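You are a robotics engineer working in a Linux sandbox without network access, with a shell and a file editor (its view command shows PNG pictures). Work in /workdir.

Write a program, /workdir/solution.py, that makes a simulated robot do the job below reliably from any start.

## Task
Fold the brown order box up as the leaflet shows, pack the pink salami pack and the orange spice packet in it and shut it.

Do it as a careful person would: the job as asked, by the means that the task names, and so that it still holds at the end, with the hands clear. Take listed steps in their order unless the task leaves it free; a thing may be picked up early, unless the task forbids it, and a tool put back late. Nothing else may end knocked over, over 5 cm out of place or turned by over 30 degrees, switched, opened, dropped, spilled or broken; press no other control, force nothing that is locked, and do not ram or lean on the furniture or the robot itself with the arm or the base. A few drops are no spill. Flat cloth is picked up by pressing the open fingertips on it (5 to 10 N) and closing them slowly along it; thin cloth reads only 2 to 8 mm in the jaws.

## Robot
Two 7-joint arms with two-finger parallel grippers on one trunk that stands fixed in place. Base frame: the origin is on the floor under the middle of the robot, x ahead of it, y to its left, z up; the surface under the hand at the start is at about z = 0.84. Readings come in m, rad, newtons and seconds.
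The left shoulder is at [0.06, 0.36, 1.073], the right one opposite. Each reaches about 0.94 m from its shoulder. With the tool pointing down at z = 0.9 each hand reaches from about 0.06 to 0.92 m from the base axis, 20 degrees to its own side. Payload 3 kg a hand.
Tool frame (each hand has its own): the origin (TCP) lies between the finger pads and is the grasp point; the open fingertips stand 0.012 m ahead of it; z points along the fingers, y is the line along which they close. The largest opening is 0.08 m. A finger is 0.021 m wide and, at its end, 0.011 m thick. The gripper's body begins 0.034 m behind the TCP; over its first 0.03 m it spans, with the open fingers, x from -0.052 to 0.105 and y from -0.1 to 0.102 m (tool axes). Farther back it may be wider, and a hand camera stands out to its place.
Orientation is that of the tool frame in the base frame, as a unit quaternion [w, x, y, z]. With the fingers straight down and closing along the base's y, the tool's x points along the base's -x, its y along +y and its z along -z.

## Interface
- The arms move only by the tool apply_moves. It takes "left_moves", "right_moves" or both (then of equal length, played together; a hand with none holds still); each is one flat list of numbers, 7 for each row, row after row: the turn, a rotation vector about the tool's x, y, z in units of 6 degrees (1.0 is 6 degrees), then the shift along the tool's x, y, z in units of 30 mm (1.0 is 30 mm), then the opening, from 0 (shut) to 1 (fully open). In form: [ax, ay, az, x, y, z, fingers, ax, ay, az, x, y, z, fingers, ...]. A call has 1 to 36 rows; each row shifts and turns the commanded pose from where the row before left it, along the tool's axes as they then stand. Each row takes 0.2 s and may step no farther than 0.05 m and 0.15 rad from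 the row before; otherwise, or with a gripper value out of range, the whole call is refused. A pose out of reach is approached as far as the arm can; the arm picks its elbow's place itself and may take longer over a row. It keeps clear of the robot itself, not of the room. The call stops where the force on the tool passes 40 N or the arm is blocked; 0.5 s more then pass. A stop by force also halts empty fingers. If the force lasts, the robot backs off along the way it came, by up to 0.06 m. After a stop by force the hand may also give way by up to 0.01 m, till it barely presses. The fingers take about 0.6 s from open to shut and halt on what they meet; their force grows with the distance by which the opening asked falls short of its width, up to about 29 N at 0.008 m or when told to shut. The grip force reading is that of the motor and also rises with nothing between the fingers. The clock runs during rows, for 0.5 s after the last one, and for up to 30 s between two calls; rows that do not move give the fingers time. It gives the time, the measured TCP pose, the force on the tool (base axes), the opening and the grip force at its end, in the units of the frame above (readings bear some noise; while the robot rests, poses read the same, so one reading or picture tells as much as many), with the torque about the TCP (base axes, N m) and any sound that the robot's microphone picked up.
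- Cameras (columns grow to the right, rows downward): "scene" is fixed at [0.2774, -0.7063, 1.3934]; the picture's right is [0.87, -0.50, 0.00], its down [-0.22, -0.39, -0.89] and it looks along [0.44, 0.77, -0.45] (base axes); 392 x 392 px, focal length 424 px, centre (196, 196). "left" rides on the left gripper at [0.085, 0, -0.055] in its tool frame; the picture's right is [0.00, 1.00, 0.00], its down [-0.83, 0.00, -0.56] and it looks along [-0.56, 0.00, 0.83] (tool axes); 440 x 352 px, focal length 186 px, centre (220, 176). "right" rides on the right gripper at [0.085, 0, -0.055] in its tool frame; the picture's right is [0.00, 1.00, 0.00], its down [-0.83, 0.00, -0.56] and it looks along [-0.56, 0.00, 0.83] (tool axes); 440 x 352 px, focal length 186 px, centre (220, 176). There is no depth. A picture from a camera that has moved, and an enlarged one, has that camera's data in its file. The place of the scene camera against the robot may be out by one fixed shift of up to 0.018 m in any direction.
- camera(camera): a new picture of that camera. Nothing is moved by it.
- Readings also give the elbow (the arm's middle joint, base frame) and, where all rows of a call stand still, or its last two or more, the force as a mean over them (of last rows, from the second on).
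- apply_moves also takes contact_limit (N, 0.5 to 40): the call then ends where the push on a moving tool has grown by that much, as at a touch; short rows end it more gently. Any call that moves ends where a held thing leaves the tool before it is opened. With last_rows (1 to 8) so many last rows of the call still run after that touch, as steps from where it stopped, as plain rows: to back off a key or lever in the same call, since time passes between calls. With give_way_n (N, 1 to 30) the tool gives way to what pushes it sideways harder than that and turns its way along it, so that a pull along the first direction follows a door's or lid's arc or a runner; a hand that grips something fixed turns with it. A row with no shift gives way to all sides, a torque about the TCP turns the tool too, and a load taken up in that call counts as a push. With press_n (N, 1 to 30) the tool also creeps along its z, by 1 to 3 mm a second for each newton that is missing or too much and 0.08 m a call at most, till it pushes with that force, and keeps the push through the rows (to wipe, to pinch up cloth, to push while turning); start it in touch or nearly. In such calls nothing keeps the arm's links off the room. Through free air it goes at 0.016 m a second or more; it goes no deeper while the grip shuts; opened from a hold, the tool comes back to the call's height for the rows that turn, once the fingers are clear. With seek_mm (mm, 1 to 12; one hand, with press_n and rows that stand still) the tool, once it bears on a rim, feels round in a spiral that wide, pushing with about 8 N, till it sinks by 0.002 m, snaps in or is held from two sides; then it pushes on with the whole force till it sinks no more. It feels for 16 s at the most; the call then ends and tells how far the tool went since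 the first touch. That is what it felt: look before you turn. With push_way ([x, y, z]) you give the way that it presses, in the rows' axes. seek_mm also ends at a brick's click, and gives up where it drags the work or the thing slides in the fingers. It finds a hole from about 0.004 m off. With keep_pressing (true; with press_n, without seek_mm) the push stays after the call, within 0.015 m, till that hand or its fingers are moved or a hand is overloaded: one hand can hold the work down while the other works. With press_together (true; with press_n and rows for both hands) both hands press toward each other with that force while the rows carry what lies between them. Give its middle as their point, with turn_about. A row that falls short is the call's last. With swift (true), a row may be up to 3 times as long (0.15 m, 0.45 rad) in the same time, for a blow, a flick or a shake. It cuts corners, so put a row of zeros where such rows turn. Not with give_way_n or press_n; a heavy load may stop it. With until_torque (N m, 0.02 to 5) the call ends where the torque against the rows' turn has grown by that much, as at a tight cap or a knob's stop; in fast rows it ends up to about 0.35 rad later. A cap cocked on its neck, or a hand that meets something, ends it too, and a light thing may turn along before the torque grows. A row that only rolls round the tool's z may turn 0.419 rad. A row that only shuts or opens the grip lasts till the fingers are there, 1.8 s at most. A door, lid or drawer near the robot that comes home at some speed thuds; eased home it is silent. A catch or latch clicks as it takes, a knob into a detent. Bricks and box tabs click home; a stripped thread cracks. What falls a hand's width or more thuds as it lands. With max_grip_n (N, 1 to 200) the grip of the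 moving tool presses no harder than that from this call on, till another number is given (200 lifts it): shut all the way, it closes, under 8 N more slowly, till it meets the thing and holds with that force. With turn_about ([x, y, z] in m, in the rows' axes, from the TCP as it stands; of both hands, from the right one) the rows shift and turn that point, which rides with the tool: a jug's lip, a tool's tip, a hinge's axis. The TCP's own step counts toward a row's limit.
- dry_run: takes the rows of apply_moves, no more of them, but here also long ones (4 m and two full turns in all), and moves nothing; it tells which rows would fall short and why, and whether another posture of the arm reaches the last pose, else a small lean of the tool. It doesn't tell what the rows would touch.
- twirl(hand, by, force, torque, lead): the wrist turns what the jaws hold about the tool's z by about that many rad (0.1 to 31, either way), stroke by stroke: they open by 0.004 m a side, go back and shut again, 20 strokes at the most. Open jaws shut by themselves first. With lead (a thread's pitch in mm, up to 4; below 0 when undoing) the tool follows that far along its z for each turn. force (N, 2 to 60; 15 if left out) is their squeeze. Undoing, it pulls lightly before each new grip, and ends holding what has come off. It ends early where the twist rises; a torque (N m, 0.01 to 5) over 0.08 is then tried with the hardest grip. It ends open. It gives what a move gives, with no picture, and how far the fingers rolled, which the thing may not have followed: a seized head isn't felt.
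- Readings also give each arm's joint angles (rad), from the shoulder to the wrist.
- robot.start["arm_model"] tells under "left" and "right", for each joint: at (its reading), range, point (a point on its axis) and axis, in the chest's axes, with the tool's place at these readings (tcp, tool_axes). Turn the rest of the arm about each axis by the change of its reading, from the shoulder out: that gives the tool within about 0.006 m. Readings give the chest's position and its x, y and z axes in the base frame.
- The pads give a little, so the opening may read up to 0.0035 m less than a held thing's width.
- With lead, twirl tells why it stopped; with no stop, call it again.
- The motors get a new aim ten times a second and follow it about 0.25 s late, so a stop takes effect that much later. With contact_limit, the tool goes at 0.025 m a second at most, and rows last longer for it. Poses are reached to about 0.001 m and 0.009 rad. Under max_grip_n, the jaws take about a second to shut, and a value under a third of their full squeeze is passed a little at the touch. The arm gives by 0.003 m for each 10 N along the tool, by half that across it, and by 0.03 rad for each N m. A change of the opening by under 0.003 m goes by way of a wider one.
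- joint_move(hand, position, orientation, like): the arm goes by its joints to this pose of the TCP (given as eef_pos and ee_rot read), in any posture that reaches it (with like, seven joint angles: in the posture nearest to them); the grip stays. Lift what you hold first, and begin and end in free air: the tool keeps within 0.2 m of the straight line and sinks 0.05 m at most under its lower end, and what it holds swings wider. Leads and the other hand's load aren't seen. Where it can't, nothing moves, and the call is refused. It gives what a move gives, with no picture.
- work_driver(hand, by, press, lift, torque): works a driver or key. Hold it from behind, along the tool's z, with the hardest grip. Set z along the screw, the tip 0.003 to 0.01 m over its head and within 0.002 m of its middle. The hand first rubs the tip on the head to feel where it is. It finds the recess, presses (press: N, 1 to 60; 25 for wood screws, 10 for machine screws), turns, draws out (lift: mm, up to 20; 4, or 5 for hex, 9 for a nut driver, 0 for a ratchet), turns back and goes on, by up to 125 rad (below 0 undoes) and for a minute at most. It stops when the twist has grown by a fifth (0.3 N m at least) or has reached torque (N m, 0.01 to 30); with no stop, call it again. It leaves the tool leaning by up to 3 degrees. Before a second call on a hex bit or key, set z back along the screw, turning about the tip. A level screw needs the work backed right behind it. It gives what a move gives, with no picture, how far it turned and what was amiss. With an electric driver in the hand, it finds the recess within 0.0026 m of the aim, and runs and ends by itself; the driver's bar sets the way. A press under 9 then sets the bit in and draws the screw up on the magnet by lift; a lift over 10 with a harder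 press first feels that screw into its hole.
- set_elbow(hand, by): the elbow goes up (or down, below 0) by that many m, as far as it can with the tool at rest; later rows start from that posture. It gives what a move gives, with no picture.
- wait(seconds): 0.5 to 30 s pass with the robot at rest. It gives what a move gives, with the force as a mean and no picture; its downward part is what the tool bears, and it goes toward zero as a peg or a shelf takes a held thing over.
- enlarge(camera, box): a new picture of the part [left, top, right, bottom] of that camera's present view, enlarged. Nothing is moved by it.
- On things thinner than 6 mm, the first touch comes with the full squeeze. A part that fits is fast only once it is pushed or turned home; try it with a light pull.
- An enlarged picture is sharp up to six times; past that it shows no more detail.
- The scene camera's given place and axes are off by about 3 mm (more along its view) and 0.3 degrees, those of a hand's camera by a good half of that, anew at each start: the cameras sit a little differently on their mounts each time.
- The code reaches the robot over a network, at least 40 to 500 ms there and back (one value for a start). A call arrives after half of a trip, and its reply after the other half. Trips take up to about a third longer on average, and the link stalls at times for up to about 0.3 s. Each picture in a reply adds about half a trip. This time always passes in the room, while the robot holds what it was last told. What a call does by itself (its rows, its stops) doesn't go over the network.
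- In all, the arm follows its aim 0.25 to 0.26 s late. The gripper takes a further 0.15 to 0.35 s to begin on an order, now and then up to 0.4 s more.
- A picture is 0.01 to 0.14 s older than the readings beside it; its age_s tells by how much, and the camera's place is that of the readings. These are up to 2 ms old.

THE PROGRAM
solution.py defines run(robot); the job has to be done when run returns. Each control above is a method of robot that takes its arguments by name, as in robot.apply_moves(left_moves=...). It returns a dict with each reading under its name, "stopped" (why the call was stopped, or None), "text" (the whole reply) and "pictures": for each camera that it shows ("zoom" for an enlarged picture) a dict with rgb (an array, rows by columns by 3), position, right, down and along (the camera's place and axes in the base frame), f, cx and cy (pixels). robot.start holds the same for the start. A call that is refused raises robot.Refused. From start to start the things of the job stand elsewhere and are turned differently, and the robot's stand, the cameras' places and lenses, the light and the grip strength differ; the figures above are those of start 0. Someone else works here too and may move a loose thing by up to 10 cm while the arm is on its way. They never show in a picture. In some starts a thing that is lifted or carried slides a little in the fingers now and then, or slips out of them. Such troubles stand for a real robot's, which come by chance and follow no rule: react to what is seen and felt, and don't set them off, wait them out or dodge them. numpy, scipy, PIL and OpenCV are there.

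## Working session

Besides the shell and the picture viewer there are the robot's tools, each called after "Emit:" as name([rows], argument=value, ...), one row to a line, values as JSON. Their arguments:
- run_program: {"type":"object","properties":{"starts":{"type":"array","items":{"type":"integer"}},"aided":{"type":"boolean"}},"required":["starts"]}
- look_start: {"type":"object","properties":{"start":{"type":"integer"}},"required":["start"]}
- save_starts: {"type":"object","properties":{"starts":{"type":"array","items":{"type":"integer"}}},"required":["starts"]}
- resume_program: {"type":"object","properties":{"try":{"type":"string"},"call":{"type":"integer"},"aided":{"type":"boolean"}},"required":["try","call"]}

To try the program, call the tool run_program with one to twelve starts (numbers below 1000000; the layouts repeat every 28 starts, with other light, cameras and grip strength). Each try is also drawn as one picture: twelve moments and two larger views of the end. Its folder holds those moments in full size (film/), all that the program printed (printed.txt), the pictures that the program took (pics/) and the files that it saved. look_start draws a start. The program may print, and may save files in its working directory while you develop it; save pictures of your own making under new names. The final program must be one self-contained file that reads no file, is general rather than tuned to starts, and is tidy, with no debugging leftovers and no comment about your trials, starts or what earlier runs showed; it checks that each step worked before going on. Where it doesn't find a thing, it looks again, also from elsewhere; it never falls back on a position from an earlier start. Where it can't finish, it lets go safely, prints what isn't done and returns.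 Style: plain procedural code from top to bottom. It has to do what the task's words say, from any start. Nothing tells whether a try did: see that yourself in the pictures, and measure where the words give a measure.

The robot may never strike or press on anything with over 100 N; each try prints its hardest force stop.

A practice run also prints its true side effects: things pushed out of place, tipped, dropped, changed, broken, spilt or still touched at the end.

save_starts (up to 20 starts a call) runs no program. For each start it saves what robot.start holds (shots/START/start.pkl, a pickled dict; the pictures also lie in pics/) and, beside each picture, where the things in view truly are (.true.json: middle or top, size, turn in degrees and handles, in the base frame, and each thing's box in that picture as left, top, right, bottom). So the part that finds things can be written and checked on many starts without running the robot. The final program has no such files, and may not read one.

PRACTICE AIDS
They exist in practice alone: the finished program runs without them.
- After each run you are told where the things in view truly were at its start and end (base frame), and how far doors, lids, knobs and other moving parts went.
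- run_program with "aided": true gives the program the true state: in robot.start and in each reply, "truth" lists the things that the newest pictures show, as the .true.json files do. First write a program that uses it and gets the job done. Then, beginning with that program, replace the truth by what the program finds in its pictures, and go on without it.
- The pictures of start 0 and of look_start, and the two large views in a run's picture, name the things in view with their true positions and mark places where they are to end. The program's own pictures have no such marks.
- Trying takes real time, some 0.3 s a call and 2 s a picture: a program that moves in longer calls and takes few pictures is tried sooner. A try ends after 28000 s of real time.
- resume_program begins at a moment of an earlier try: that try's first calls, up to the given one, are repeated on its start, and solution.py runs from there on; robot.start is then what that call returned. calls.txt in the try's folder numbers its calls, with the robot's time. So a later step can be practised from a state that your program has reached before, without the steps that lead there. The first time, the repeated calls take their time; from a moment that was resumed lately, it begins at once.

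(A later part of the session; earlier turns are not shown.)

```bash
cd /workdir; cat dev/p4_steps.py
```

```text
# ---------------------------------------------------------------- laying the blank ready

def counter_goal(inward, along, yaw):
    """The (x, y, yaw) of a place given from the counter's edge."""
    x, y, _ = rot_z(scene['bearing']) @ [scene['edge'] + inward, along, 0]
    return x, y, yaw + scene['bearing']


def work_line(tray_room):
    """How far along the counter the box is worked on: clear of tray and leaflet, within both arms' reach."""
    shoulder = SHOULDER[RIGHT] @ rot_z(scene['bearing'])[:2, :2]
    within_reach = shoulder[1] + np.sqrt(max(0, 745 ** 2 - (scene['edge'] + 70 - shoulder[0]) ** 2))
    return max(scene['tray'][1] + tray_room, scene['leaflet'][1] + 40, within_reach)


def work_place(tray_room):
    return counter_goal(np.clip(578 - scene['edge'], 58, 80), work_line(tray_room), -90)


def crowding(points, ahead=0, beside=0):
    """How far points on the counter come into the room of the tray or, with some margins, of the leaflet."""
    points = points * unit(-scene['bearing'])
    tray = 125 - np.abs(points - complex(*scene['tray']))
    leaflet = np.minimum(points.real + ahead - scene['leaflet'][0], scene['leaflet'][1] + beside - points.imag) + 10
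    return np.maximum(0, np.maximum(tray, leaflet))


def danger(place, yaw):
    """How far the flat blank crowds other things, or is too near to falling off the counter."""
    outline = place[..., None] + RIM_PLACE[::12] @ [1, 1j, 0] * unit(yaw)[..., None]
    inward = ((place + BLANK_MIDDLE * unit(yaw)) * unit(-scene['bearing'])).real - scene['edge']
    return crowding(outline).max(-1) + np.maximum(0, 60 - inward)


def slid(place, yaw, edge, way, length):
    """The blank's place and yaw after a finger has pushed at a point of its edge."""
    moment = (np.conj(edge - BLANK_MIDDLE) * way).imag
    travel = length / (1 + (moment / BLANK_RADIUS) ** 2)
    turn = np.degrees(travel * moment / BLANK_RADIUS ** 2)
    return place + BLANK_MIDDLE * (unit(yaw) - unit(yaw + turn)) + way * travel * unit(yaw + turn / 2), yaw + turn


def misplacement(place, yaw, goal):
    shift = place + BLANK_MIDDLE * unit(yaw) - complex(*goal[:2]) - BLANK_MIDDLE * unit(goal[2])
    return np.hypot(np.abs(shift), 2.5 * (yaw - goal[2]))


def choose_push(place, yaw, goal):
    """The first push (edge point, way, length) of the best row of pushes toward the goal, or None."""
    best, least = None, misplacement(place, yaw, goal) - 4
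    places, yaws, firsts = np.array([place]), np.array([yaw]), None
    for depth in range(6):
        after, turned_to = slid(places[:, None, None], yaws[:, None, None], PUSH_EDGES[:, None], PUSH_WAYS[:, None], PUSH_LENGTHS)
        finger = after + (PUSH_EDGES - 22 * PUSH_WAYS)[:, None] * unit(turned_to)
        dangers = danger(after, turned_to)
        allowed = ((np.abs(finger - complex(*SHOULDER[LEFT])) < 790) & (crowding(finger, 20, 100) == 0)
                   & (np.abs(turned_to - turned_to[..., :1]) < 35) & (dangers < dangers[..., :1] + 1))
        pushes = np.argwhere(np.logical_and.accumulate(allowed, axis=2) & (PUSH_LENGTHS > 0))
        if not len(pushes):
            break
        places, yaws = after[tuple(pushes.T)], turned_to[tuple(pushes.T)]
        firsts = firsts[pushes[:, 0]] if depth else pushes[:, 1:]
        costs = misplacement(places, yaws, goal) + 2 * dangers[tuple(pushes.T)] + 9 * depth
        order = np.argsort(costs)
        if costs[order[0]] < least:
            (point, length), least = firsts[order[0]], costs[order[0]]
            best = PUSH_EDGES[point], PUSH_WAYS[point], PUSH_LENGTHS[length]
        cells = np.round(np.c_[places.real / 25, places.imag / 25, yaws / 8])[order]
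        kept = order[np.sort(np.unique(cells, axis=0, return_index=True)[1])[:120]]
        places, yaws, firsts = places[kept], yaws[kept], firsts[kept]
    return best


def push_blank(robot, edge, way, length):
    place, yaw = complex(state['x'], state['y']), state['yaw']

    def finger(travel, gap, height=CARD / 2):
        now, turned_to = slid(place, yaw, edge, way, travel)
        normal = way * unit(turned_to)
        slant = turned_to + np.angle(way, deg=True) - scene['bearing']
        point = now + edge * unit(turned_to) - normal * (gap + 9 * abs(cos(slant)) + FLANK * abs(sin(slant)))
        return np.array([point.real, point.imag, scene['height'] + height + 12]), tool(180 + scene['bearing']), NARROW

    move(robot, LEFT, finger(0, 11, 40), finger(0, 11, 7), step=45)
    sink_to(robot, LEFT, finger(0, 11))
    move(robot, LEFT, *[finger(travel, 0) for travel in np.linspace(0, length, length // 12 + 2)],
         finger(length, 0), finger(length, 6, 3), finger(length, 8, 40))
    place, yaw = slid(place, yaw, edge, way, length)
    state.update(x=place.real, y=place.imag, yaw=yaw)


def ready_place():
    """Where the flat blank is to lie: turned so far that the left hand reaches beyond its tuck."""
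    for yaw in range(-52, -27, 4):
        goal = counter_goal(62, work_line(320), yaw)
        wrist = complex(*goal[:2]) + (-45 + 313j) * unit(goal[2])
        if abs(wrist - complex(*SHOULDER[LEFT])) < 760:
            break
    return goal


def lay_blank_ready(robot):
    """Push the blank by its edges to where both hands reach what they need of it."""
    goal = ready_place()
    for _ in range(24):
        look_at_blank(robot)
        state['yaw'] = (state['yaw'] - goal[2] + 180) % 360 - 180 + goal[2]
        place = complex(state['x'], state['y'])
        off = misplacement(place, state['yaw'], goal)
        chosen = off > 20 and choose_push(place, state['yaw'], goal)
        if not chosen:
            break
        with suppress(Failed):
            push_blank(robot, *chosen)
    require(off < 45, 'the flat box could not be laid ready')


# ---------------------------------------------------------------- back and front wall

def hold_base(robot, u):
    axes = tool(-90, 25)
    move(robot, RIGHT, put([u, 0, 30], axes, NARROW, (9, 0, 12)), put([u, 0, 16], axes, NARROW, (9, 0, 12)), step=20)
    bear_down(robot, RIGHT, 24)


def lift_edge(robot, hand, force, way, arc, axis, stages):
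    """Lift a flat flap by pushing against its edge while rising along `arc`, a function of the angle."""
    push_till_felt(robot, hand, force, way)
    for first, last in zip(stages, stages[1:]):
        angles = np.linspace(first, last, int((last - first) / 2.3) + 2)[1:]
        push(robot, hand, force, turned((first + 5) * np.array(axis)) @ way,
             *[shifted(hand, arc(angle) - arc(first)) for angle in angles])


def lift_lid_end(robot):
    """Bend the back wall up a little, so that a finger gets under the far end of the lid."""
    edge, way = np.array([-100, 181.8, 0]), np.array([0.33, -0.944, 0])

    def arc(angle):
        return np.array([0, 135.4 * cos(angle), 135.4 * sin(angle)])

    def finger(point):
        return put(point, tool(199), NARROW, (0, -FLANK, 12))

    move(robot, LEFT, finger(edge - 10 * way + 60 * UP), finger(edge - 10 * way + 7 * UP), step=40)
    sink_to(robot, LEFT, finger(edge - 10 * way + UP))
    lift_edge(robot, LEFT, 8, way, arc, (1, 0, 0), (0, 14, 42))
    low = edge + arc(12) - arc(0)
    move(robot, LEFT, *[shifted(LEFT, arc(angle) - arc(42) - (42 - angle) / 7 * way) for angle in np.linspace(38.5, 14, 8)],
         finger(low - 7 * way), finger(low - 13 * way), finger(low - 30 * way + 50 * UP))


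def tuck_pinch_pose(back_wall, lid, tuck, opening=0, rise=0, lean=0):
    """The fingers on the end of the tuck, in line with it, for these angles of the three creases."""
    point = (lid_hinge(back_wall) + rot_x(back_wall + lid) @ [-45, 89.7, 0]
             + rot_x(back_wall + lid + tuck) @ [0, 45, 0] + rise * UP)
    return put(point, rot_x(back_wall + lid + tuck - 90) @ tool(180, lean), opening, (0, 0, 0))


def fold_back_wall(robot):
    """Raise the back wall with the lid on it, and fold it far over so that it stays up."""
    def scoop(angle, radius, opening=80):
        point = [-45, 46.4 + radius * cos(angle), radius * sin(angle)]
        return put(point, rot_x(-20) @ tool(180), opening, (0, opening / 2, 0))

    go_near(robot, RIGHT, put([120, -40, 230], tool(-90, 10)))
    swing_to(robot, RIGHT, put([60, -20, 150], tool(-90, 25)), [-0.1, 0.8, 0.85, 1.6, -1, 0.7, 0.3])
    if card_point('tuck', 0, 251)[2] < 25:
        hold_base(robot, -30)
        look(robot, [LEFT])
        lift_lid_end(robot)
        ease_off(robot, RIGHT)
        move(robot, RIGHT, shifted(RIGHT, [0, 0, 25]), step=8)
    hold_base(robot, 60)
    look(robot, [LEFT], {'back wall': max(12, state['back wall'])})
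    require(card_point('tuck', 0, 251)[2] > 22, 'the lid did not come up off the counter')

    now = bearing(card_point('tuck', 0, 251)[1:] - [46.4, 0])
    move(robot, LEFT, scoop(now + 15, 244), scoop(now, 222), step=40)
    move(robot, LEFT, scoop(now - 7.5, 212), step=15)
    move(robot, LEFT, *[scoop(angle, 202, np.interp(angle, (50, 75), (80, 24))) for angle in np.arange(now - 7.5, 85, 3.3)])
    move(robot, LEFT, scoop(88, 195, 24), step=12)
    move(robot, LEFT, tuck_pinch_pose(90, 12, 4, 24), step=12)
    state.update({'back wall': 90, 'lid': 3, 'tuck': 1})
    pinch(robot, LEFT, 'tuck')
    move(robot, RIGHT, shifted(RIGHT, [0, -10, 20]), shifted(RIGHT, [70, -55, 55]), shifted(RIGHT, [150, -170, 130]), step=40)

    for first, last, lid, tuck in ((90, 110, 12, 10), (110, 130, 10, 6), (130, 148, 5, 0), (148, 120, 3, 0), (120, 81, 3, 0)):
        angles = np.linspace(first, last, abs(last - first) // 5 + 2)[1:]
        move(robot, LEFT, *[tuck_pinch_pose(angle, lid, tuck, rise=1) for angle in angles], step=48, swing=8)
    done.add('back wall folded')
    drag_to_edge(robot)


def drag_to_edge(robot):
    """Drag the blank by its tuck till the front wall sticks out over the counter's edge, and let go."""
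    carry(robot, LEFT, counter_goal(53, work_line(340) + 5, -90))
    grip(robot, LEFT, 56)
    move(robot, LEFT, backed_off(aim[LEFT], 50))
    look(robot, BOTH, {'back wall': 66})


def overhang():
    """How far the front wall's crease, at the right hand's place, lies in from the counter's edge."""
    return (put([62, -46.4, 0], np.eye(3), spot=(0, 0, 0))[0] @ rot_z(scene['bearing']))[0] - scene['edge']


def raise_back_wall(robot):
    if 'back wall folded' not in done:
        fold_back_wall(robot)
    for _ in range(2):
        if -20 < overhang() < 22 and abs(state['yaw'] + 90 - scene['bearing']) < 12:
            break
        pose = tuck_pinch_pose(state['back wall'], state['lid'], state['tuck'], 50)
        move(robot, LEFT, backed_off(pose, 50, 30), backed_off(pose, 40), pose)
        pinch(robot, LEFT, 'tuck')
        move(robot, LEFT, tuck_pinch_pose(81, 3, 0, rise=1), step=12)
        drag_to_edge(robot)
    require(state['back wall'] > 50, 'the back wall does not stay up')
    require(-20 < overhang() < 22, "the front wall does not stick out over the counter's edge")


def front_pinch_pose(side, u, lean, angle, opening=0, rise=0):
    """The fingers on the front wall's upper edge, near one of its ends."""
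    point = [side * u, -46.4 - 50 * cos(angle), 1.5 + 50 * sin(angle) + rise]
    return put(point, rot_x(90 - angle) @ tool(90 - 90 * side, lean), opening, (0, 0, 0))


def turn_up_front_wall(robot):
    """Pinch the front wall where it sticks out, turn it up, and slide the blank back onto the counter."""
    def wall(angle, opening=0, rise=0):
        return front_pinch_pose(RIGHT, 62, 12, angle, opening, rise)

    grip(robot, RIGHT, 40)
    swing_to(robot, RIGHT, backed_off(wall(0, 40), 45, 120), [0.91, 0.74, 0.26, 2.08, -2.06, 1.57, 1.19])
    move(robot, RIGHT, backed_off(wall(0, 40), 45), step=40)
    move(robot, RIGHT, wall(0, 40), step=15)
    pinch(robot, RIGHT, 'front wall')
    state['front wall'] = 44
    move(robot, RIGHT, *[wall(angle) for angle in np.linspace(0, 98, 19)[1:]], wall(92), wall(86, rise=0.5))
    carry(robot, RIGHT, work_place(340))
    move(robot, RIGHT, *[wall(angle) for angle in (78, 70, 62, 54)])
    grip(robot, RIGHT, 40)
    move(robot, RIGHT, backed_off(aim[RIGHT], 40), backed_off(aim[RIGHT], 40, 60))
    look(robot, BOTH, {'front wall': 44})


def fold_front_wall(robot):
    """Raise the front wall, and push it far over so that it stays upright."""
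    def finger(angle, radius=50, gap=0):
        point = [-20, -46.4 - gap, 1.5] + rot_x(-angle) @ [0, -radius, -1.5]
        return put(point, tool(-90), NARROW, (-9, 0, 12))

    if state['front wall'] < 25:
        turn_up_front_wall(robot)
        require(state['front wall'] > 25, 'the front wall did not come up')
    holder = tool(0, 25)
    move(robot, RIGHT, put([145, 0, 90], holder, 72), put([145, 0, 30], holder, 72), step=40)
    move(robot, RIGHT, put([145, 0, 12], holder, 72, (9, 0, 12)), step=20)
    bear_down(robot, RIGHT, 30)

    now = state['front wall'] + 4
    move(robot, LEFT, finger(80, 110, 50), finger(now, 50, 20), step=40)
    for first, last in ((now, 130), (130, 150), (150, 166), (166, 130), (130, 80)):
        move(robot, LEFT, *[finger(angle) for angle in np.linspace(first, last, int(abs(last - first) / 5) + 3)])
    move(robot, LEFT, finger(75, 50, 10), shifted(LEFT, [-80, -20, 70]))
    ease_off(robot, RIGHT)
    move(robot, RIGHT, shifted(RIGHT, [20, 0, 80]))
    look(robot, BOTH, {'front wall': 84, ('front ear', LEFT): -9, ('front ear', RIGHT): -9})
    require(state['front wall'] > 77, 'the front wall does not stay upright')


# ---------------------------------------------------------------- the side walls

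def hold_front_wall(robot, hand):
    """Pinch the front wall, and hold the box down by it."""
    u, lean = (62, 34) if hand == LEFT else (56, 28)
    pose = front_pinch_pose(hand, u, lean, state['front wall'], 32)
    move(robot, hand, backed_off(pose, 60, 60), backed_off(pose, 45), step=40)
    move(robot, hand, pose, step=15)
    pinch(robot, hand, 'front wall')
    move(robot, hand, front_pinch_pose(hand, u, lean, 88, rise=0.5))
    state['front wall'] = 88
    bear_down(robot, hand, 12)


def release(robot, hand, opening):
    ease_off(robot, hand)
    grip(robot, hand, opening)
    move(robot, hand, backed_off(aim[hand], 60))


def fold_back_ear(robot, side):
    """Push the ear in by its outer corner, then stroke it against the back wall."""
    wall = state['back wall']
    pushed_wall, leans = (max(76, wall), (28, 28, 25, 18, 15)) if side == RIGHT else (88, (20, 20, 14, 8, 8))

    def corner(ear, wall, yaw, lean, gap):
        point = [0, 46.4, 1.5] + rot_x(wall) @ [side * (84.9 + 42.6 * cos(ear)), 42, 42.6 * sin(ear)]
        return put(point, tool(-90 + side * yaw, lean), 80, (3, side * (54 + gap), 4))

    def stroke(u, gap):
        point = [side * u, 44.9 + 38 * cos(wall) / sin(wall) - gap, 38]
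        return put(point, tool(-90, leans[4]), 64, (-9, side * 46, 12))

    start = corner(0, wall, 45, leans[0], 10)
    move(robot, side, backed_off(start, 70, 30), backed_off(start, 40), step=40)
    move(robot, side, start, step=15)
    move(robot, side, corner(0, wall, 45, leans[0], -2), corner(12, pushed_wall, 42, leans[1], -2),
         corner(30, pushed_wall, 25, leans[2], -2), corner(55, (pushed_wall + wall) / 2, 5, leans[3], 0), step=6, swing=4.5)
    move(robot, side, stroke(100, 20), stroke(86, 26), stroke(68, 28), stroke(55, 19), stroke(49, 9), step=8)
    move(robot, side, stroke(55, 20), stroke(68, 29), stroke(86, 31), step=6)
    move(robot, side, stroke(106, 29), backed_off(stroke(106, 29), 60), step=20)


def fold_front_ear(robot, side):
    """Push the ear in from the front, then stroke it against the front wall."""
    def finger(u, v, z=36):
        return put([side * u, v, z], tool(-90), 48, (9, side * 38, 12))

    move(robot, side, finger(102, -80, 100), finger(102, -80))
    move(robot, side, finger(102, -35), finger(102, -35), finger(64, -34), finger(52, -37), step=8)
    move(robot, side, finger(64, -35), finger(92, -35), step=7)
    move(robot, side, finger(110, -35), finger(130, -31, 70))


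def lift_side(robot, side):
    """Bend the end of the side strip up, so that a finger gets under it."""
    def arc(angle):
        return np.array([side * 64 * cos(angle), 0, 64 * sin(angle) + min(9, 0.45 * angle)])

    def finger(z):
        return put([side * 224, -24, z], tool(-90), NARROW, (0, side * FLANK, 12))

    move(robot, side, finger(60), step=40)
    move(robot, side, finger(7))
    sink_to(robot, side, finger(1.2))
    lift_edge(robot, side, 6, np.array([-side, 0, 0]), arc, (0, -side, 0), (0, 12, 28, 45))
    move(robot, side, *[shifted(side, arc(angle) - arc(45)) for angle in (38, 30, 22)])
    move(robot, side, shifted(side, [side * 15, 0, 0]))


def raise_side(robot, side):
    """Scoop the side strip up against the ears, and bend its end over them."""
    def finger(u, z, opening=80, lean=20):
        return put([side * u, -22, z], rot_y(side * lean) @ tool(-90), opening, (0, -side * opening / 2, 12))

    move(robot, side, finger(232, 60), finger(230, 7), finger(214, 7), step=20)
    angles = np.arange(10, 91, 4)
    move(robot, side, *[finger(84.3 + radius * cos(angle), radius * sin(angle) - 11, np.interp(angle, (40, 90), (80, 40)))
                        for angle, radius in zip(angles, np.interp(angles, (8, 30), (128, 123)))])
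    move(robot, side, *[finger(88 + 46 * cos(angle), 63 + 46 * sin(angle), 36, angle / 6) for angle in range(100, 171, 10)])
    move(robot, side, finger(52, 92, 36, 28), finger(100, 102, 40), finger(160, 100, 40), step=12)


def wall_pose(side, z, opening, lean=0):
    """The fingers astride a side wall."""
    return put([side * 85, -12, z], tool(-90, lean), opening)


def roll_side(robot, side, lean):
    """Roll the inner wall down over the ears with one finger, and squeeze the double wall together."""
    def finger(u, z, opening=64):
        return put([side * u, -12, z], tool(-90, lean), opening, (0, side * opening / 2, 12))

    move(robot, side, finger(190, 135), finger(190, 94), step=40)
    move(robot, side, finger(150, 94), finger(110, 97), finger(75, 92), finger(63, 78), finger(61, 54), step=8)
    move(robot, side, finger(61, 53, 48), finger(61, 53, 32), finger(61, 50, 32), step=4)
    move(robot, side, finger(62, 40, 30), finger(64, 28, 28), finger(68, 26, 24), step=6)
    move(robot, side, wall_pose(side, 26, 0, lean), step=2, max_grip_n=200)
    grip(robot, side, 0)
    require(7 < reading[side]['opening'] < 16, 'the inner wall did not roll in')
    state.update({('outer wall', side): 90, ('wall top', side): 70, ('inner wall', side): 110})


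def click_home(robot, side, heard_before):
    """Slide the lightly closed fingers down the double wall till its tab clicks into the base."""
    move(robot, side, *[aim[side]] * 4, max_grip_n=5)
    for force in (12, 20, 30, 30):
        if not any('click' in sound for sound in sounds[heard_before:]):
            push(robot, side, force, -UP)
    require(any('click' in sound for sound in sounds[heard_before:]), "the side wall's tab did not click home")
    locked = [(name, side) for name in ('front ear', 'back ear', 'outer wall', 'wall top', 'inner wall')]
    state.update(dict.fromkeys(locked, 90))
    done.update(locked)
    ease_off(robot, side)
    grip(robot, side, 24, max_grip_n=200)


def seat_side_wall(robot, side):
    """Press a side wall fully home with the palm."""
    move(robot, side, wall_pose(side, 30, 24), step=15)
    move(robot, side, wall_pose(side, 21, 24), step=5)
    push_till_felt(robot, side, 25, -UP)


def raise_outer_wall(robot, side):
    """Fold in a side's ears and raise its strip, while the other hand holds the front wall."""
    hold_front_wall(robot, -side)
    look(robot, [side])
    if state['outer wall', side] > 20:
        return
    ears = {('back ear', side): 80, ('front ear', side): 85}
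    if state['back ear', side] < 30:
        fold_back_ear(robot, side)
    if state['front ear', side] < 30:
        fold_front_ear(robot, side)
    look(robot, [side], {'back wall': state['back wall'] - 10 * (side == RIGHT), **ears})
    require(all(state[ear] > 30 for ear in ears), 'the ears do not stay folded in')
    state.update(ears)
    done.update(ears)
    lift_side(robot, side)
    raise_side(robot, side)
    look(robot, [side], {('outer wall', side): 46, ('wall top', side): 33})
    require(state['outer wall', side] > 20, 'the side wall did not come up')


def behind_tuck_pose(angle, radius=203, gap=0):
    """The left hand's far finger behind the end of the upright lid."""
    point = [-45, 46.4 + radius * cos(angle) + gap, 1.5 + radius * sin(angle)]
    return put(point, tool(180, 20), 48, (0, 24, 0))


def hold_back_wall_upright(robot):
    """Change the left hand's hold from the front wall to the tuck; the right one steadies the box meanwhile.

    The back ear passes under the side wall's top only while that is still open.
    """
    def strip(z):
        return put([130, -8, z], tool(-90, 10), 80, (0, 0, 0))

    if state['inner wall', RIGHT] < 70:
        move(robot, RIGHT, strip(175), strip(135), step=40)
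        move(robot, RIGHT, strip(92), step=15)
        pinch(robot, RIGHT, 'side strip')
    else:
        move(robot, RIGHT, wall_pose(RIGHT, 130, 50, 10), wall_pose(RIGHT, 27, 50, 10), step=20)
        grip(robot, RIGHT, 0)
    release(robot, LEFT, 48)
    go_near(robot, LEFT, watch_pose(LEFT))
    now = bearing(card_point('tuck', 0, 251)[1:] - [46.4, 1.5])
    move(robot, LEFT, behind_tuck_pose(now + 18, 260), behind_tuck_pose(now, 240), behind_tuck_pose(now, 204, 22), step=40)
    move(robot, LEFT, *[behind_tuck_pose(angle) for angle in np.linspace(now, 92, 18)])
    move(robot, LEFT, tuck_pinch_pose(88, 8, 4, 24, lean=20), step=8)
    pinch(robot, LEFT, 'tuck')
    bear_down(robot, LEFT, 5)
    release(robot, RIGHT, 80)
    look(robot, [RIGHT], {'back wall': 88, 'lid': 8, 'tuck': 4})
    require(state['back wall'] > 81, 'the back wall did not come upright')


def build_right_side(robot):
    if ('inner wall', RIGHT) in done:
        return
    raise_outer_wall(robot, RIGHT)
    if np.hypot(*box_origin()[:2] - work_place(240)[:2]) > 15:
        ease_off(robot, LEFT)
        carry(robot, LEFT, work_place(240))
        bear_down(robot, LEFT, 12)
        look(robot, [RIGHT])
    hold_back_wall_upright(robot)
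    heard_before = len(sounds)
    roll_side(robot, RIGHT, 10)
    click_home(robot, RIGHT, heard_before)
    ease_off(robot, LEFT)
    grip(robot, LEFT, 48)
    move(robot, LEFT, shifted(LEFT, [0, 22, 0]), step=8)
    seat_side_wall(robot, RIGHT)
    grip(robot, RIGHT, 0)
    bear_down(robot, RIGHT, 16)
    state.update({'back wall': 83, 'lid': 3, 'tuck': 1})


def take_side_wall(robot, side):
    """Hold the box by a side wall, leaning clear of the lid's wing, unless the hand does so already."""
    if reading[side]['force'][2] < 8:
        pose = put([side * 85, -16, 36], tool(-90, 30 if side == RIGHT else 16), 30)
        move(robot, side, backed_off(pose, 60, 60), backed_off(pose, 50), step=40)
        move(robot, side, pose, step=12)
        grip(robot, side, 0, max_grip_n=200)
        require(7 < reading[side]['opening'] < 13, f'the {NAME[side]} hand did not get hold of the side wall')
        bear_down(robot, side, 14)


def open_lid_wide(robot):
    """Bend the lid back out of the way, with the left hand astride the tuck."""
    def finger(angle, beyond=0):
        radius, lean = np.interp(angle, (0, 70), (108, 125)) + beyond, np.interp(angle, (0, 70), (12, 0))
        point = [-45, 52 + radius * cos(angle), 64 + radius * sin(angle)]
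        return put(point, rot_x(lean) @ tool(180, 20), 56, (0, -28, 12))

    if reading[RIGHT]['force'][2] < 8:
        take_side_wall(robot, RIGHT)
        move(robot, LEFT, finger(lid_elevation() + 12, 65), step=40)
    start = lid_elevation() + 12
    move(robot, LEFT, finger(start), step=10)
    for first, last in ((start, 40), (40, -8), (-8, 60)):
        move(robot, LEFT, *[finger(angle) for angle in np.linspace(first, last, 17)[1:]])
    move(robot, LEFT, shifted(LEFT, [-150, -60, 40]))
    release(robot, RIGHT, 30)
    look(robot, BOTH, {'lid': -45})
    require(state['lid'] < -25, 'the lid does not stay open')


def build_left_side(robot):
    if ('inner wall', LEFT) in done:
        return
    raise_outer_wall(robot, LEFT)
    heard_before = len(sounds)
    roll_side(robot, LEFT, 0)
    click_home(robot, LEFT, heard_before)
    seat_side_wall(robot, LEFT)
    release(robot, LEFT, 24)
    release(robot, RIGHT, 32)
    look(robot, BOTH)
```

```bash
cd /workdir; cat dev/p5_lid.py
```

```text
# ---------------------------------------------------------------- the lid's flaps

def lid_point(elevation, u, radius, inward=0):
    """A point of the lid's plane for a lid that rises at `elevation` from straight back."""
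    return lid_hinge(state['back wall']) + rot_x(elevation) @ [u, radius, inward]


def fold_wing(robot, side):
    """Raise the lid by its wing, pinch the wing and turn it in, then smooth it down onto the lid."""
    def under(u, v, z, opening=80):
        return put([side * u, v, z], tool(90 - 90 * side, 45), opening, (0, -side * opening / 2, 12))

    def pinched(elevation, angle, opening=0):
        axes = rot_x(elevation) @ rot_y(-side * angle)
        point = lid_point(elevation, side * 77, 53) + axes @ [side * 37, 0, 0]
        return put(point, axes @ rot_x(-90) @ tool(90 - 90 * side, 52), opening, (0, 0, 0))

    def smoothing(elevation, angle, distance, opening=56):
        point = lid_point(elevation, side * 77, 48) + rot_x(elevation) @ rot_y(-side * angle) @ [side * distance, 0, -1.5]
        return put(point, rot_y(side * 22) @ tool(-90 + side * 12, 15), opening, (0, -side * opening / 2, 12))

    low = lid_point(lid_elevation(), 0, 67) - 30 * UP
    high = lid_hinge(state['back wall']) + [0, 18, 44]
    move(robot, side, under(170, low[1], low[2] + 90), under(150, low[1], low[2] + 10), step=40)
    move(robot, side, under(112, *low[1:]), step=15)
    move(robot, side, *[under(112 - 8 * t, low[1] + (high[1] - low[1]) * t, low[2] + (high[2] - low[2]) * sin(90 * t), 80 - 48 * t)
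                        for t in np.linspace(0, 1, 9)[1:]])
    move(robot, side, pinched(72, 0, 24), step=10)
    pinch(robot, side, 'wing')
    move(robot, side, *[pinched(np.interp(t, (0, 0.4, 1), (72, 48, 55)), 90 * t) for t in np.linspace(0, 1, 17)[1:]], swing=8)
    grip(robot, side, 12)
    move(robot, side, smoothing(48, 90, 30, 24), smoothing(40, 105, 32), smoothing(28, 125, 36), step=6)
    move(robot, side, smoothing(15, 145, 40), smoothing(7, 163, 41), step=6, slack=40)
    move(robot, side, smoothing(12, 150, 38), smoothing(25, 120, 35), smoothing(32, 85, 35), step=4)
    move(robot, side, smoothing(35, 75, 40), smoothing(35, 80, 80))
    move(robot, side, shifted(side, [side * 80, -30, 80]))


def fold_tuck(robot):
    """Raise the lid, pinch the tuck and fold it in while the lid goes back again."""
    axes = tool(180, 20)

    def behind(elevation, radius, opening=80, gap=0):
        return put(lid_point(elevation, -30, radius) + [0, gap + 1.5, 0], axes, opening, (0, opening / 2, 0))

    def pinched(elevation, angle, opening=0):
        point = lid_point(elevation, -30, 89.7) + rot_x(elevation + angle) @ [0, 44, 0]
        return put(point, rot_x(elevation + angle - 90) @ axes, opening, (0, 0, 0))

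    now = lid_elevation()
    move(robot, LEFT, behind(now + 22, 200), behind(now + 4, 172), behind(now - 6, 144, gap=10), step=40)
    move(robot, LEFT, *[behind(e, np.interp(e, (now, 80), (138, 132)), np.interp(e, (45, 80), (80, 24)))
                        for e in np.linspace(now - 6, 78, 11)])
    move(robot, LEFT, pinched(78, 3, 24), step=10)
    pinch(robot, LEFT, 'tuck')
    move(robot, LEFT, *[pinched(78 - 73 * t, 3 + 107 * t) for t in np.linspace(0, 1, 16)[1:]])
    move(robot, LEFT, *[pinched(5 + 25 * t, 110 - 50 * t) for t in np.linspace(0, 1, 11)[1:]])
    grip(robot, LEFT, 30)
    move(robot, LEFT, backed_off(aim[LEFT], 50))


def prepare_right_wing(robot):
    take_side_wall(robot, LEFT)
    look(robot, [RIGHT])
    if state['wing', RIGHT] < 60:
        fold_wing(robot, RIGHT)
    release(robot, LEFT, 24)
    look(robot, BOTH, {('wing', RIGHT): 97})
    require(state['wing', RIGHT] > 60, 'the right wing does not stay folded')


def prepare_left_wing(robot):
    take_side_wall(robot, RIGHT)
    look(robot, [LEFT])
    if state['wing', LEFT] < 60:
        fold_wing(robot, LEFT)
    look(robot, [LEFT], {('wing', LEFT): 97})
    require(state['wing', LEFT] > 60, 'the left wing does not stay folded')


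def prepare_tuck(robot):
    take_side_wall(robot, RIGHT)
    if state['tuck'] < 35:
        fold_tuck(robot)
    release(robot, RIGHT, 24)
    look(robot, BOTH, {'tuck': 55})
    require(state['tuck'] > 35, 'the tuck does not stay folded')


# ---------------------------------------------------------------- packing

def grasp_pose(middle, direction, height, opening):
    """The right hand across a packet, leaning a little away from the leaflet."""
    azimuth = (direction - 20) % 180 - 160
    axes = tool(azimuth) @ rot_x(-6 * sin(azimuth - scene['bearing']))
    return np.array([*middle, scene['height'] + height]), axes, opening


def pick_up(robot, name):
    length, width = PACKETS[name]
    found = search_packet(robot, name)
    for _ in range(4):
        move(robot, RIGHT, grasp_pose(*found, PACKET_TOP + 100, 80), step=40)
        closer = find_packet(take_view(robot, RIGHT), name, length, width) or search_packet(robot, name)
        moved, found = np.linalg.norm(closer[0] - found[0]), closer
        if moved < 10:
            break
    scene[name] = found[0]
    move(robot, RIGHT, grasp_pose(*found, PACKET_TOP + 100, 80), grasp_pose(*found, PACKET_TOP + 22, width + 14), step=20)
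    touched = move(robot, RIGHT, grasp_pose(*found, PACKET_TOP + 2, width + 14), contact_limit=10)
    require(not touched, f'the fingers did not get down beside the {name}')
    grip(robot, RIGHT, 0, max_grip_n=25)
    require(abs(reading[RIGHT]['opening'] - width) < 7, f'the right hand did not get hold of the {name}')


def lies_in_box(robot, name, top):
    """Whether a packet is seen lying in the box, with its top that high."""
    view = take_view(robot, RIGHT, view_pose(box_origin(), state['yaw'], 30, 330))
    return any(np.all(np.abs(to_box(unproject(view, pixels, top))[:, :2]) < [88, 52]) for pixels in blobs(view[name], 200))


def pack(robot, name, floor):
    """Lay a packet lengthwise into the box, on what lies `floor` above the counter there."""
    width = PACKETS[name][1]
    if (name, 'lifted') in done and lies_in_box(robot, name, floor + 18):
        return
    pick_up(robot, name)
    done.add((name, 'lifted'))
    move(robot, RIGHT, backed_off(aim[RIGHT], 0, 85), step=15)
    look(robot, [LEFT])
    middle = (state['front wall'] - state['back wall']) / 2 + 4
    axes = rot_x(7) @ tool(0)
    move(robot, RIGHT, put([190, -15, 95], axes), put([0, middle - 8, 95], axes), step=20)
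    require(reading[RIGHT]['opening'] > width - 7, f'the {name} slipped out of the hand')
    move(robot, RIGHT, put([0, middle, 46], axes), step=8)
    grip(robot, RIGHT, width + 6, max_grip_n=200)
    move(robot, RIGHT, backed_off(aim[RIGHT], 60), step=15)
    require(lies_in_box(robot, name, floor + 18), f'the {name} does not lie in the box')


def pack_salami(robot):
    pack(robot, 'salami pack', 3)


def pack_spice(robot):
    pack(robot, 'spice packet', 21)


# ---------------------------------------------------------------- shutting

def hold_wall_top(robot):
    """Hold the box down with the right fingertips, clear of the lid's way."""
    def fingers(u, z):
        return put([u, -6, z], tool(0, 35), 56, (3, 0, 12))

    move(robot, RIGHT, fingers(150, 130), fingers(90, 80), step=40)
    move(robot, RIGHT, fingers(90, 66), step=10)
    bear_down(robot, RIGHT, 30)


def leave_wall_top(robot):
    ease_off(robot, RIGHT)
    move(robot, RIGHT, shifted(RIGHT, [0, 0, 12]), shifted(RIGHT, [70, 0, 90]))


def tuck_point(back_wall, elevation, angle, distance):
    """A point on the outer face of the tuck, at a distance from its crease."""
    return (lid_hinge(back_wall) + rot_x(elevation) @ [-22, 89.7, 0]
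            + rot_x(elevation + angle) @ [0, distance, -CARD / 2])


def push_lid_over(robot):
    """Push the lid over with the far finger, which only ever slides outward on the tuck, since inward it would jam."""
    wall, now, tuck = min(state['back wall'], 85), lid_elevation(), state['tuck']

    def finger(elevation, gap=0, rise=0):
        point = tuck_point(wall, elevation, tuck + 6, np.interp(elevation - now, (0, 30, 110), (18, 26, 32)))
        return put(point + [0, gap, rise], tool(180), 80, (0, 40, 12))

    gap = 14 + max(0, 36 * cos(now + tuck))
    move(robot, LEFT, finger(now, gap, 70), step=40)
    move(robot, LEFT, finger(now, gap), step=20)
    for first, last in ((now, (now + 125) / 2), ((now + 125) / 2, 125), (125, 162), (162, 105)):
        move(robot, LEFT, *[finger(elevation) for elevation in np.linspace(first, last, int(abs(last - first) / 4) + 2)])
    move(robot, LEFT, finger(105, 0, 40))


def bring_lid_over(robot):
    """Fold the lid forward, far enough that it stays there."""
    look(robot, BOTH)
    if lid_elevation() < 105:
        hold_wall_top(robot)
        push_lid_over(robot)
        leave_wall_top(robot)
        look(robot, BOTH, {'lid': 38, 'tuck': 48})
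    require(lid_elevation() > 105, 'the lid does not stay forward')


def guide_tuck_in(robot):
    """Bend the tuck under with the near finger, and lower it behind the front wall."""
    def finger(*stage, gap=0):
        point = tuck_point(*stage) + rot_x(stage[1] + stage[2]) @ [0, 0, -gap]
        return put(point, rot_x(6) @ tool(180), 80, (0, -40, 12))

    wall, now, tuck = state['back wall'], lid_elevation(), state['tuck']
    move(robot, LEFT, backed_off(finger(wall, now, tuck, 38, gap=40), 30), finger(wall, now, tuck, 38, gap=12), step=30)
    move(robot, LEFT, finger(wall, (now + 136) / 2, 75, 37), finger(wall, 136, 92, 36), finger(83, 136, 100, 36),
         finger(81, 138, 106, 35), step=5)
    move(robot, LEFT, finger(81, 146, 106, 35), finger(81, 152, 104, 34), finger(82, 156, 102, 32), step=4)


def lid_press_pose(elevation, radius):
    """The far finger on the lid; once that is down, the near one stands before the front wall."""
    point = lid_hinge(82) + rot_x(elevation) @ [-22, radius, -CARD / 2]
    return put(point, rot_x(6) @ tool(180), 80, (0, 40, 12))


def press_lid_down(robot):
    """Press the lid shut, and squeeze: that draws the back wall upright and pushes the front wall upright."""
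    move(robot, LEFT, lid_press_pose(148, 27), lid_press_pose(150, 36), step=5)
    move(robot, LEFT, *[lid_press_pose(150 + 28 * t, 36 + 2 * t) for t in np.linspace(0, 1, 8)[1:]])
    push_till_felt(robot, LEFT, 12, -UP)
    place, axes, _ = shifted(LEFT, [0, 2, 0])
    push(robot, LEFT, 12, -UP, *[(place, axes, opening) for opening in (74, 68, 62, 56, 50, 50, 50, 50)])
    move(robot, LEFT, shifted(LEFT, [0, -2, 8]), step=3)
    move(robot, LEFT, shifted(LEFT, [0, -4, 60]))


def shut_lid(robot):
    hold_wall_top(robot)
    if lid_elevation() < 143:
        guide_tuck_in(robot)
    else:
        move(robot, LEFT, backed_off(lid_press_pose(148, 27), 70), step=40)
    press_lid_down(robot)
    leave_wall_top(robot)
    look(robot, BOTH, {'back wall': 88, 'lid': 92, 'tuck': 88}, height=140)
    require(abs(lid_elevation() - 180) < 6, 'the lid does not stay shut')


# ---------------------------------------------------------------- the job

def let_go(robot):
    """Open both hands and take them clear, each to its own side, the higher one first."""
    for hand in sorted(BOTH, key=lambda hand: -reading[hand]['place'][2]):
        try:
            ease_off(robot, hand)
            grip(robot, hand, min(80, reading[hand]['opening'] + 16), max_grip_n=200)
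            place, axes, opening = backed_off(aim[hand], 50)
            aside = max(0, 200 - hand * (state['y'] - place[1]))
            clear = place + [0, -hand * aside, max(0, scene['height'] + 220 - place[2])]
            move(robot, hand, (place, axes, opening), (clear, axes, opening), step=20, slack=150)
        except (Failed, robot.Refused) as trouble:
            print(f'while letting go: {trouble}')


def attempt(robot, step):
    """Do a step; where it fails, let go, look again and try anew."""
    for tries in range(3):
        try:
            if tries and step not in (survey, lay_blank_ready):
                look(robot, BOTH)
            step(robot)
            return True
        except (Failed, robot.Refused) as trouble:
            print(f'{step.__name__}: {trouble}')
            let_go(robot)
    return False


STEPS = [survey, lay_blank_ready, calibrate, raise_back_wall, fold_front_wall, build_right_side, open_lid_wide,
         build_left_side, prepare_right_wing, prepare_left_wing, prepare_tuck, pack_salami, pack_spice,
         bring_lid_over, shut_lid]


def begin(robot):
    note(robot.start)
    scene.update(height=840., bearing=0.)
    state.update(dict.fromkeys(CREASES, 0), x=0., y=0., yaw=0., blur=0.)
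    state.update({('mount', hand, k): 0. for hand in BOTH for k in range(6)})
    for hand in BOTH:
        aim[hand] = (reading[hand]['place'], reading[hand]['axes'], 80)


def run(robot):
    begin(robot)
    for number, step in enumerate(STEPS):
        if not attempt(robot, step):
            print('Not done:', ', '.join(left.__name__.replace('_', ' ') for left in STEPS[number:]))
            return
    print('The box is folded, packed and shut.')
```

```bash
cd /workdir; cat dev/build.py; cat dev/x_end.py; cat dev/sec.sh dev/tl.sh dev/sum.sh dev/lid.sh; ls runs/066_start10 | head -50; ls dev
```

```text
"""build.py [final] [trace] [joints] [noretry] [stop=STEP] [resume=RUN:STEP]"""
import sys, glob, pickle, base64, zlib, py_compile
A=sys.argv[1:]; opt=dict(a.split('=') for a in A if '=' in a)
src='\n'.join(open(f).read().rstrip('\n')+'\n\n' for f in sorted(glob.glob('/workdir/dev/p[0-9]_*.py'))).rstrip('\n')+'\n'
if 'final' not in A:
    res=None
    if 'resume' in opt:
        r,step=opt['resume'].split(':'); d=glob.glob(f'/workdir/runs/{r}*')[0]
        raw=open(f'{d}/at_{step}.pkl','rb').read(); res=(step,base64.b64encode(zlib.compress(raw)).decode())
        print('resume',d.split('/')[-1],'call',pickle.loads(raw)['n'])
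    src+=f"\nTRACE={'trace' in A}; JOINTS={'joints' in A}; NO_RETRY={'noretry' in A}; STOP_AT={opt.get('stop')!r}; RESUME={res!r}\n"+open('/workdir/dev/hook.py').read()
    if 'extra' in opt: src+=open('/workdir/dev/'+opt['extra']).read()
open('/workdir/solution.py','w').write(src); py_compile.compile('/workdir/solution.py',doraise=True)

_run2 = run
def run(robot):
    _run2(robot)
    robot = DEV['robot']
    if DEV.get('step') != 'shut_lid' or 'truth' not in robot.start: return
    DEV['step'] = 'extra'
    try:
        log('== extra')
        keep = dict(state)
        look(robot, BOTH, height=70)
        state.update(keep); robot.peek(); t = true_state()
        if t.get('back wall', 90) + t.get('lid', 90) < 176 or t.get('back wall', 90) < 85 or t.get('front wall', 90) < 85:
            if t.get('back wall', 90) + t.get('lid', 90) < 143: return
            hold_wall_top(robot)
            def f(v, z, s): return put([-22, v, z], tool(180), NARROW, (0, -s * FLANK, 12))
            for s in (1, -1):
                move(robot, LEFT, f(s * 72, 130, s), f(s * 72, 52, s), step=25)
                move(robot, LEFT, f(s * 47, 52, s), step=3)
                move(robot, LEFT, f(s * 56, 52, s), step=2)
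                move(robot, LEFT, f(s * 70, 52, s), f(s * 70, 130, s))
            def g(e, rise=0): return put(lid_hinge(88) + rot_x(e) @ [-10, 72, -1.5] + rise * UP, tool(180), NARROW, (0, -FLANK, 12))
            move(robot, LEFT, g(155, 40), g(155, 3), step=30)
            move(robot, LEFT, *[g(e) for e in np.linspace(155, 181, 9)], step=4)
            move(robot, LEFT, g(181, 10), g(181, 60), step=15)
            leave_wall_top(robot)
            look(robot, BOTH, {'back wall': 88, 'lid': 92, 'tuck': 88}, height=140)
    except Exception:
        log(traceback.format_exc())
# sec.sh RUN START FROM TO [q] : log lines of calls FROM..TO (joints only with q)
awk -v a=$3 -v b=$4 '{ if ($1 ~ /^[0-9]+$/) n=$1+0; if (n>=a && n<=b) print }' /workdir/runs/$(printf %03d $1)_start$2/log.txt | sed -E "s/the force on the tool passed its limit/FORCE/; s/\(the readings are from after the stop\)//; s/; the commanded pose.*//; s/ cov[0-9.]+ mis/ m/; s/ [0-9.]+s \|\|/ ||/; s/ \| box -?0,-?0,-?0$//; $([ -z "$5" ] && echo 's/ q[-0-9.,]+ / /')" | cut -c1-210
# tl.sh RUN START N [skip]: tail of a log
tail -n ${3:-12} /workdir/runs/$(printf %03d $1)_start$2/log.txt | sed -E 's/the force on the tool passed its limit/FORCE/; s/\(the readings are.*//' | cut -c1-${4:-190}
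# sum.sh RUN : summary of each start of a run
for d in /workdir/runs/$(printf %03d $1)_*; do echo "#### $(basename $d)"; grep -E "^==|PRINT|!!|REFUSED|Error|FIT${2}" $d/log.txt | sed -E 's/ q[-0-9.,]+ / /; s/ cov[0-9.]+ mis/ m/; s/ [0-9.]+s \|\|/ ||/' | cut -c1-${3:-200}; done
# lid.sh RUN START PATTERN : filtered log from bring_lid_over on
awk '/== bring_lid/{f=1} f{print}' runs/$(printf %03d $1)_start$2/log.txt | sed -E 's/the force on the tool passed its limit/FORCE/; s/\(the readings are from after the stop\)//; s/; the commanded pose.*//; s/ \| (salami|spice).*t[0-9.None]+ ?//; s/ cov[0-9.]+ mis/ m/; s/ [LR]W=(8[89]|9[0-9]|100)//g; s/guide_tuck_in/g/; s/press_lid_down/p/; s/push_lid_over/o/; s/ [0-9.]+s \|\|/ ||/; s/ +\|/ |/g' | grep -E "$3" | cut -c1-170
at_build_right_side.pkl
at_calibrate.pkl
at_fold_front_wall.pkl
at_lay_blank_ready.pkl
at_raise_back_wall.pkl
at_survey.pkl
calls.txt
film
film.png
fit001.pkl
fit002.pkl
fit003.pkl
fit004.pkl
fit005.pkl
fit006.pkl
fit007.pkl
fit008.pkl
fit009.pkl
fit010.pkl
fit011.pkl
fit012.pkl
fit013.pkl
fit014.pkl
fit015.pkl
fit016.pkl
fit017.pkl
fit018.pkl
fit019.pkl
fit020.pkl
fit021.pkl
fit022.pkl
fit023.pkl
log.txt
pics
printed.txt
solution.py
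arm.py
build.py
chk.py
e.py
e2.py
e_back.py
e_ear.py
e_roll.py
fitlib.py
hook.py
kin.py
l.sh
last.sh
lay.py
lib0.py
lid.sh
mk.sh
mont.py
p1_model.py
p2_vision.py
p3_motion.py
p4_steps.py
p5_lid.py
rect.py
sec.sh
steps.py
sub.py
sum.sh
t.py
t5.py
t6.py
t_fit.py
t_pack.py
t_packets.py
t_plan.py
t_vis.py
tl.sh
top.py
two.py
x_barrier.py
x_end.py
```

```bash
cd /workdir; grep -n "==\|FIT\|fit\|fail\|Fail\|did not\|stop" runs/066_start10/log.txt | cut -c1-260 | head -90
```

```text
1:== survey call 0 t=0 real 0s
4: FIT1 l 714,223,-68.9  cov0.95 mis0.16 0.2s || err 1.9,0.0,0.1 
23:== lay_blank_ready call 44 t=70.8 real 78s
25: FIT2 l 714,223,-68.9  cov0.95 mis0.16 0.3s || err 2.2,-0.0,0.1 
32: FIT3 l 708,240,-73.8  cov0.95 mis0.15 0.3s || err 2.1,-0.1,0.2 
40: FIT4 l 684,212,-58.2  cov0.95 mis0.15 0.1s || err 1.6,0.2,-0.2 
46: FIT5 l 659,284,-79.0  cov0.95 mis0.15 0.1s || err 1.6,-0.5,-0.0 
52: FIT6 l 673,224,-74.1  cov0.95 mis0.15 0.3s || err 1.8,0.3,-0.1 
58: FIT7 l 610,137,-54.7  cov0.95 mis0.16 0.4s || err 1.6,-0.6,0.3 
59:== calibrate call 114 t=176.8 real 224s
71:== raise_back_wall call 140 t=218.4 real 267s
77: FIT8 l 609,137,-54.5  cov0.77 mis0.34 0.2s || err 1.0,-0.8,0.5 
92: FIT9 l 609,138,-54.4 BW=12 cov0.88 mis0.17 0.2s || err 0.1,-1.0,0.6 
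111: FIT10 lr 603,132,-90.0 BW=74 L=6 cov0.95 mis0.12 1.9s || err 0.2,-1.8,-0.0 
112:== fold_front_wall call 221 t=329.9 real 430s
125: FIT11 lr 611,128,-90.0 FW=46 BW=68 L=6 TF=-1 cov0.96 mis0.12 2.1s || err 0.6,-2.0,-0.0 
140: FIT12 lr 614,128,-91.0 FW=86 BW=68 L=6 TF=-1 LFE=-13 RFE=-14 cov0.94 mis0.14 2.4s || err -0.3,-1.3,-0.0 
141:== build_right_side call 279 t=417.7 real 556s
148: FIT13 r 615,130,-90.6 FW=88 BW=67 L=7 TF=-2 LFE=-13 RFE=-14 cov0.92 mis0.19 0.9s || err 0.6,-0.8,0.4 L+3
160: FIT14 r 616,128,-90.6 FW=88 BW=61 L=4 LFE=-13 RFE=86 RBE=80 cov0.92 mis0.19 1.4s || err 0.4,-2.1,0.4 RFE+73 RBE+3
178: FIT15 r 617,128,-90.6 FW=87 BW=61 L=4 LFE=-13 RFE=85 RBE=80 ROW=-11 cov0.93 mis0.17 1.4s || err 1.1,-2.2,0.4 ROW-11
179:PRINT build_right_side: the side wall did not come up
188: FIT16 lr 614,127,-90.8 FW=86 BW=61 L=4 LFE=-14 RFE=85 RBE=80 ROW=6 cov0.95 mis0.13 2.4s || err 0.4,-1.9,0.2 RWT-16
195: FIT17 r 614,128,-90.6 FW=88 BW=62 L=3 LFE=-14 RFE=85 RBE=80 ROW=4 cov0.92 mis0.19 1.2s || err 0.8,-2.3,0.4 ROW+3
197: FIT18 r 614,128,-90.6 FW=88 BW=62 L=2 TF=1 LFE=-14 RFE=85 RBE=80 ROW=3 cov0.93 mis0.18 1.2s || err 1.1,-2.2,0.4 ROW+3
213: FIT19 r 615,129,-90.4 FW=88 BW=62 L=4 LFE=-15 RFE=85 RBE=80 ROW=-7 cov0.93 mis0.18 2.3s || err 0.9,-2.2,0.6 ROW-7
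214:PRINT build_right_side: the side wall did not come up
223: FIT20 lr 613,128,-90.5 FW=86 BW=62 L=4 LFE=-15 RFE=85 RBE=80 ROW=1 cov0.95 mis0.13 1.6s || err 0.7,-2.5,0.5 RWT-24
230: FIT21 r 615,128,-90.5 FW=88 BW=61 L=4 LFE=-16 RFE=85 RBE=80 ROW=1 cov0.93 mis0.19 1.1s || err 0.5,-2.2,0.5 
232: FIT22 r 616,128,-90.6 FW=88 BW=62 L=3 LFE=-16 RFE=85 RBE=80 ROW=1 cov0.92 mis0.19 0.9s || err 1.4,-1.8,0.4 
249: FIT23 r 616,129,-90.7 FW=87 BW=62 L=4 LFE=-15 RFE=85 RBE=80 ROW=-2 RWT=37 cov0.92 mis0.19 1.2s || err 0.8,-1.6,0.3 
250:PRINT build_right_side: the side wall did not come up
258:== end call 505 t=725.3 real 1431s
```

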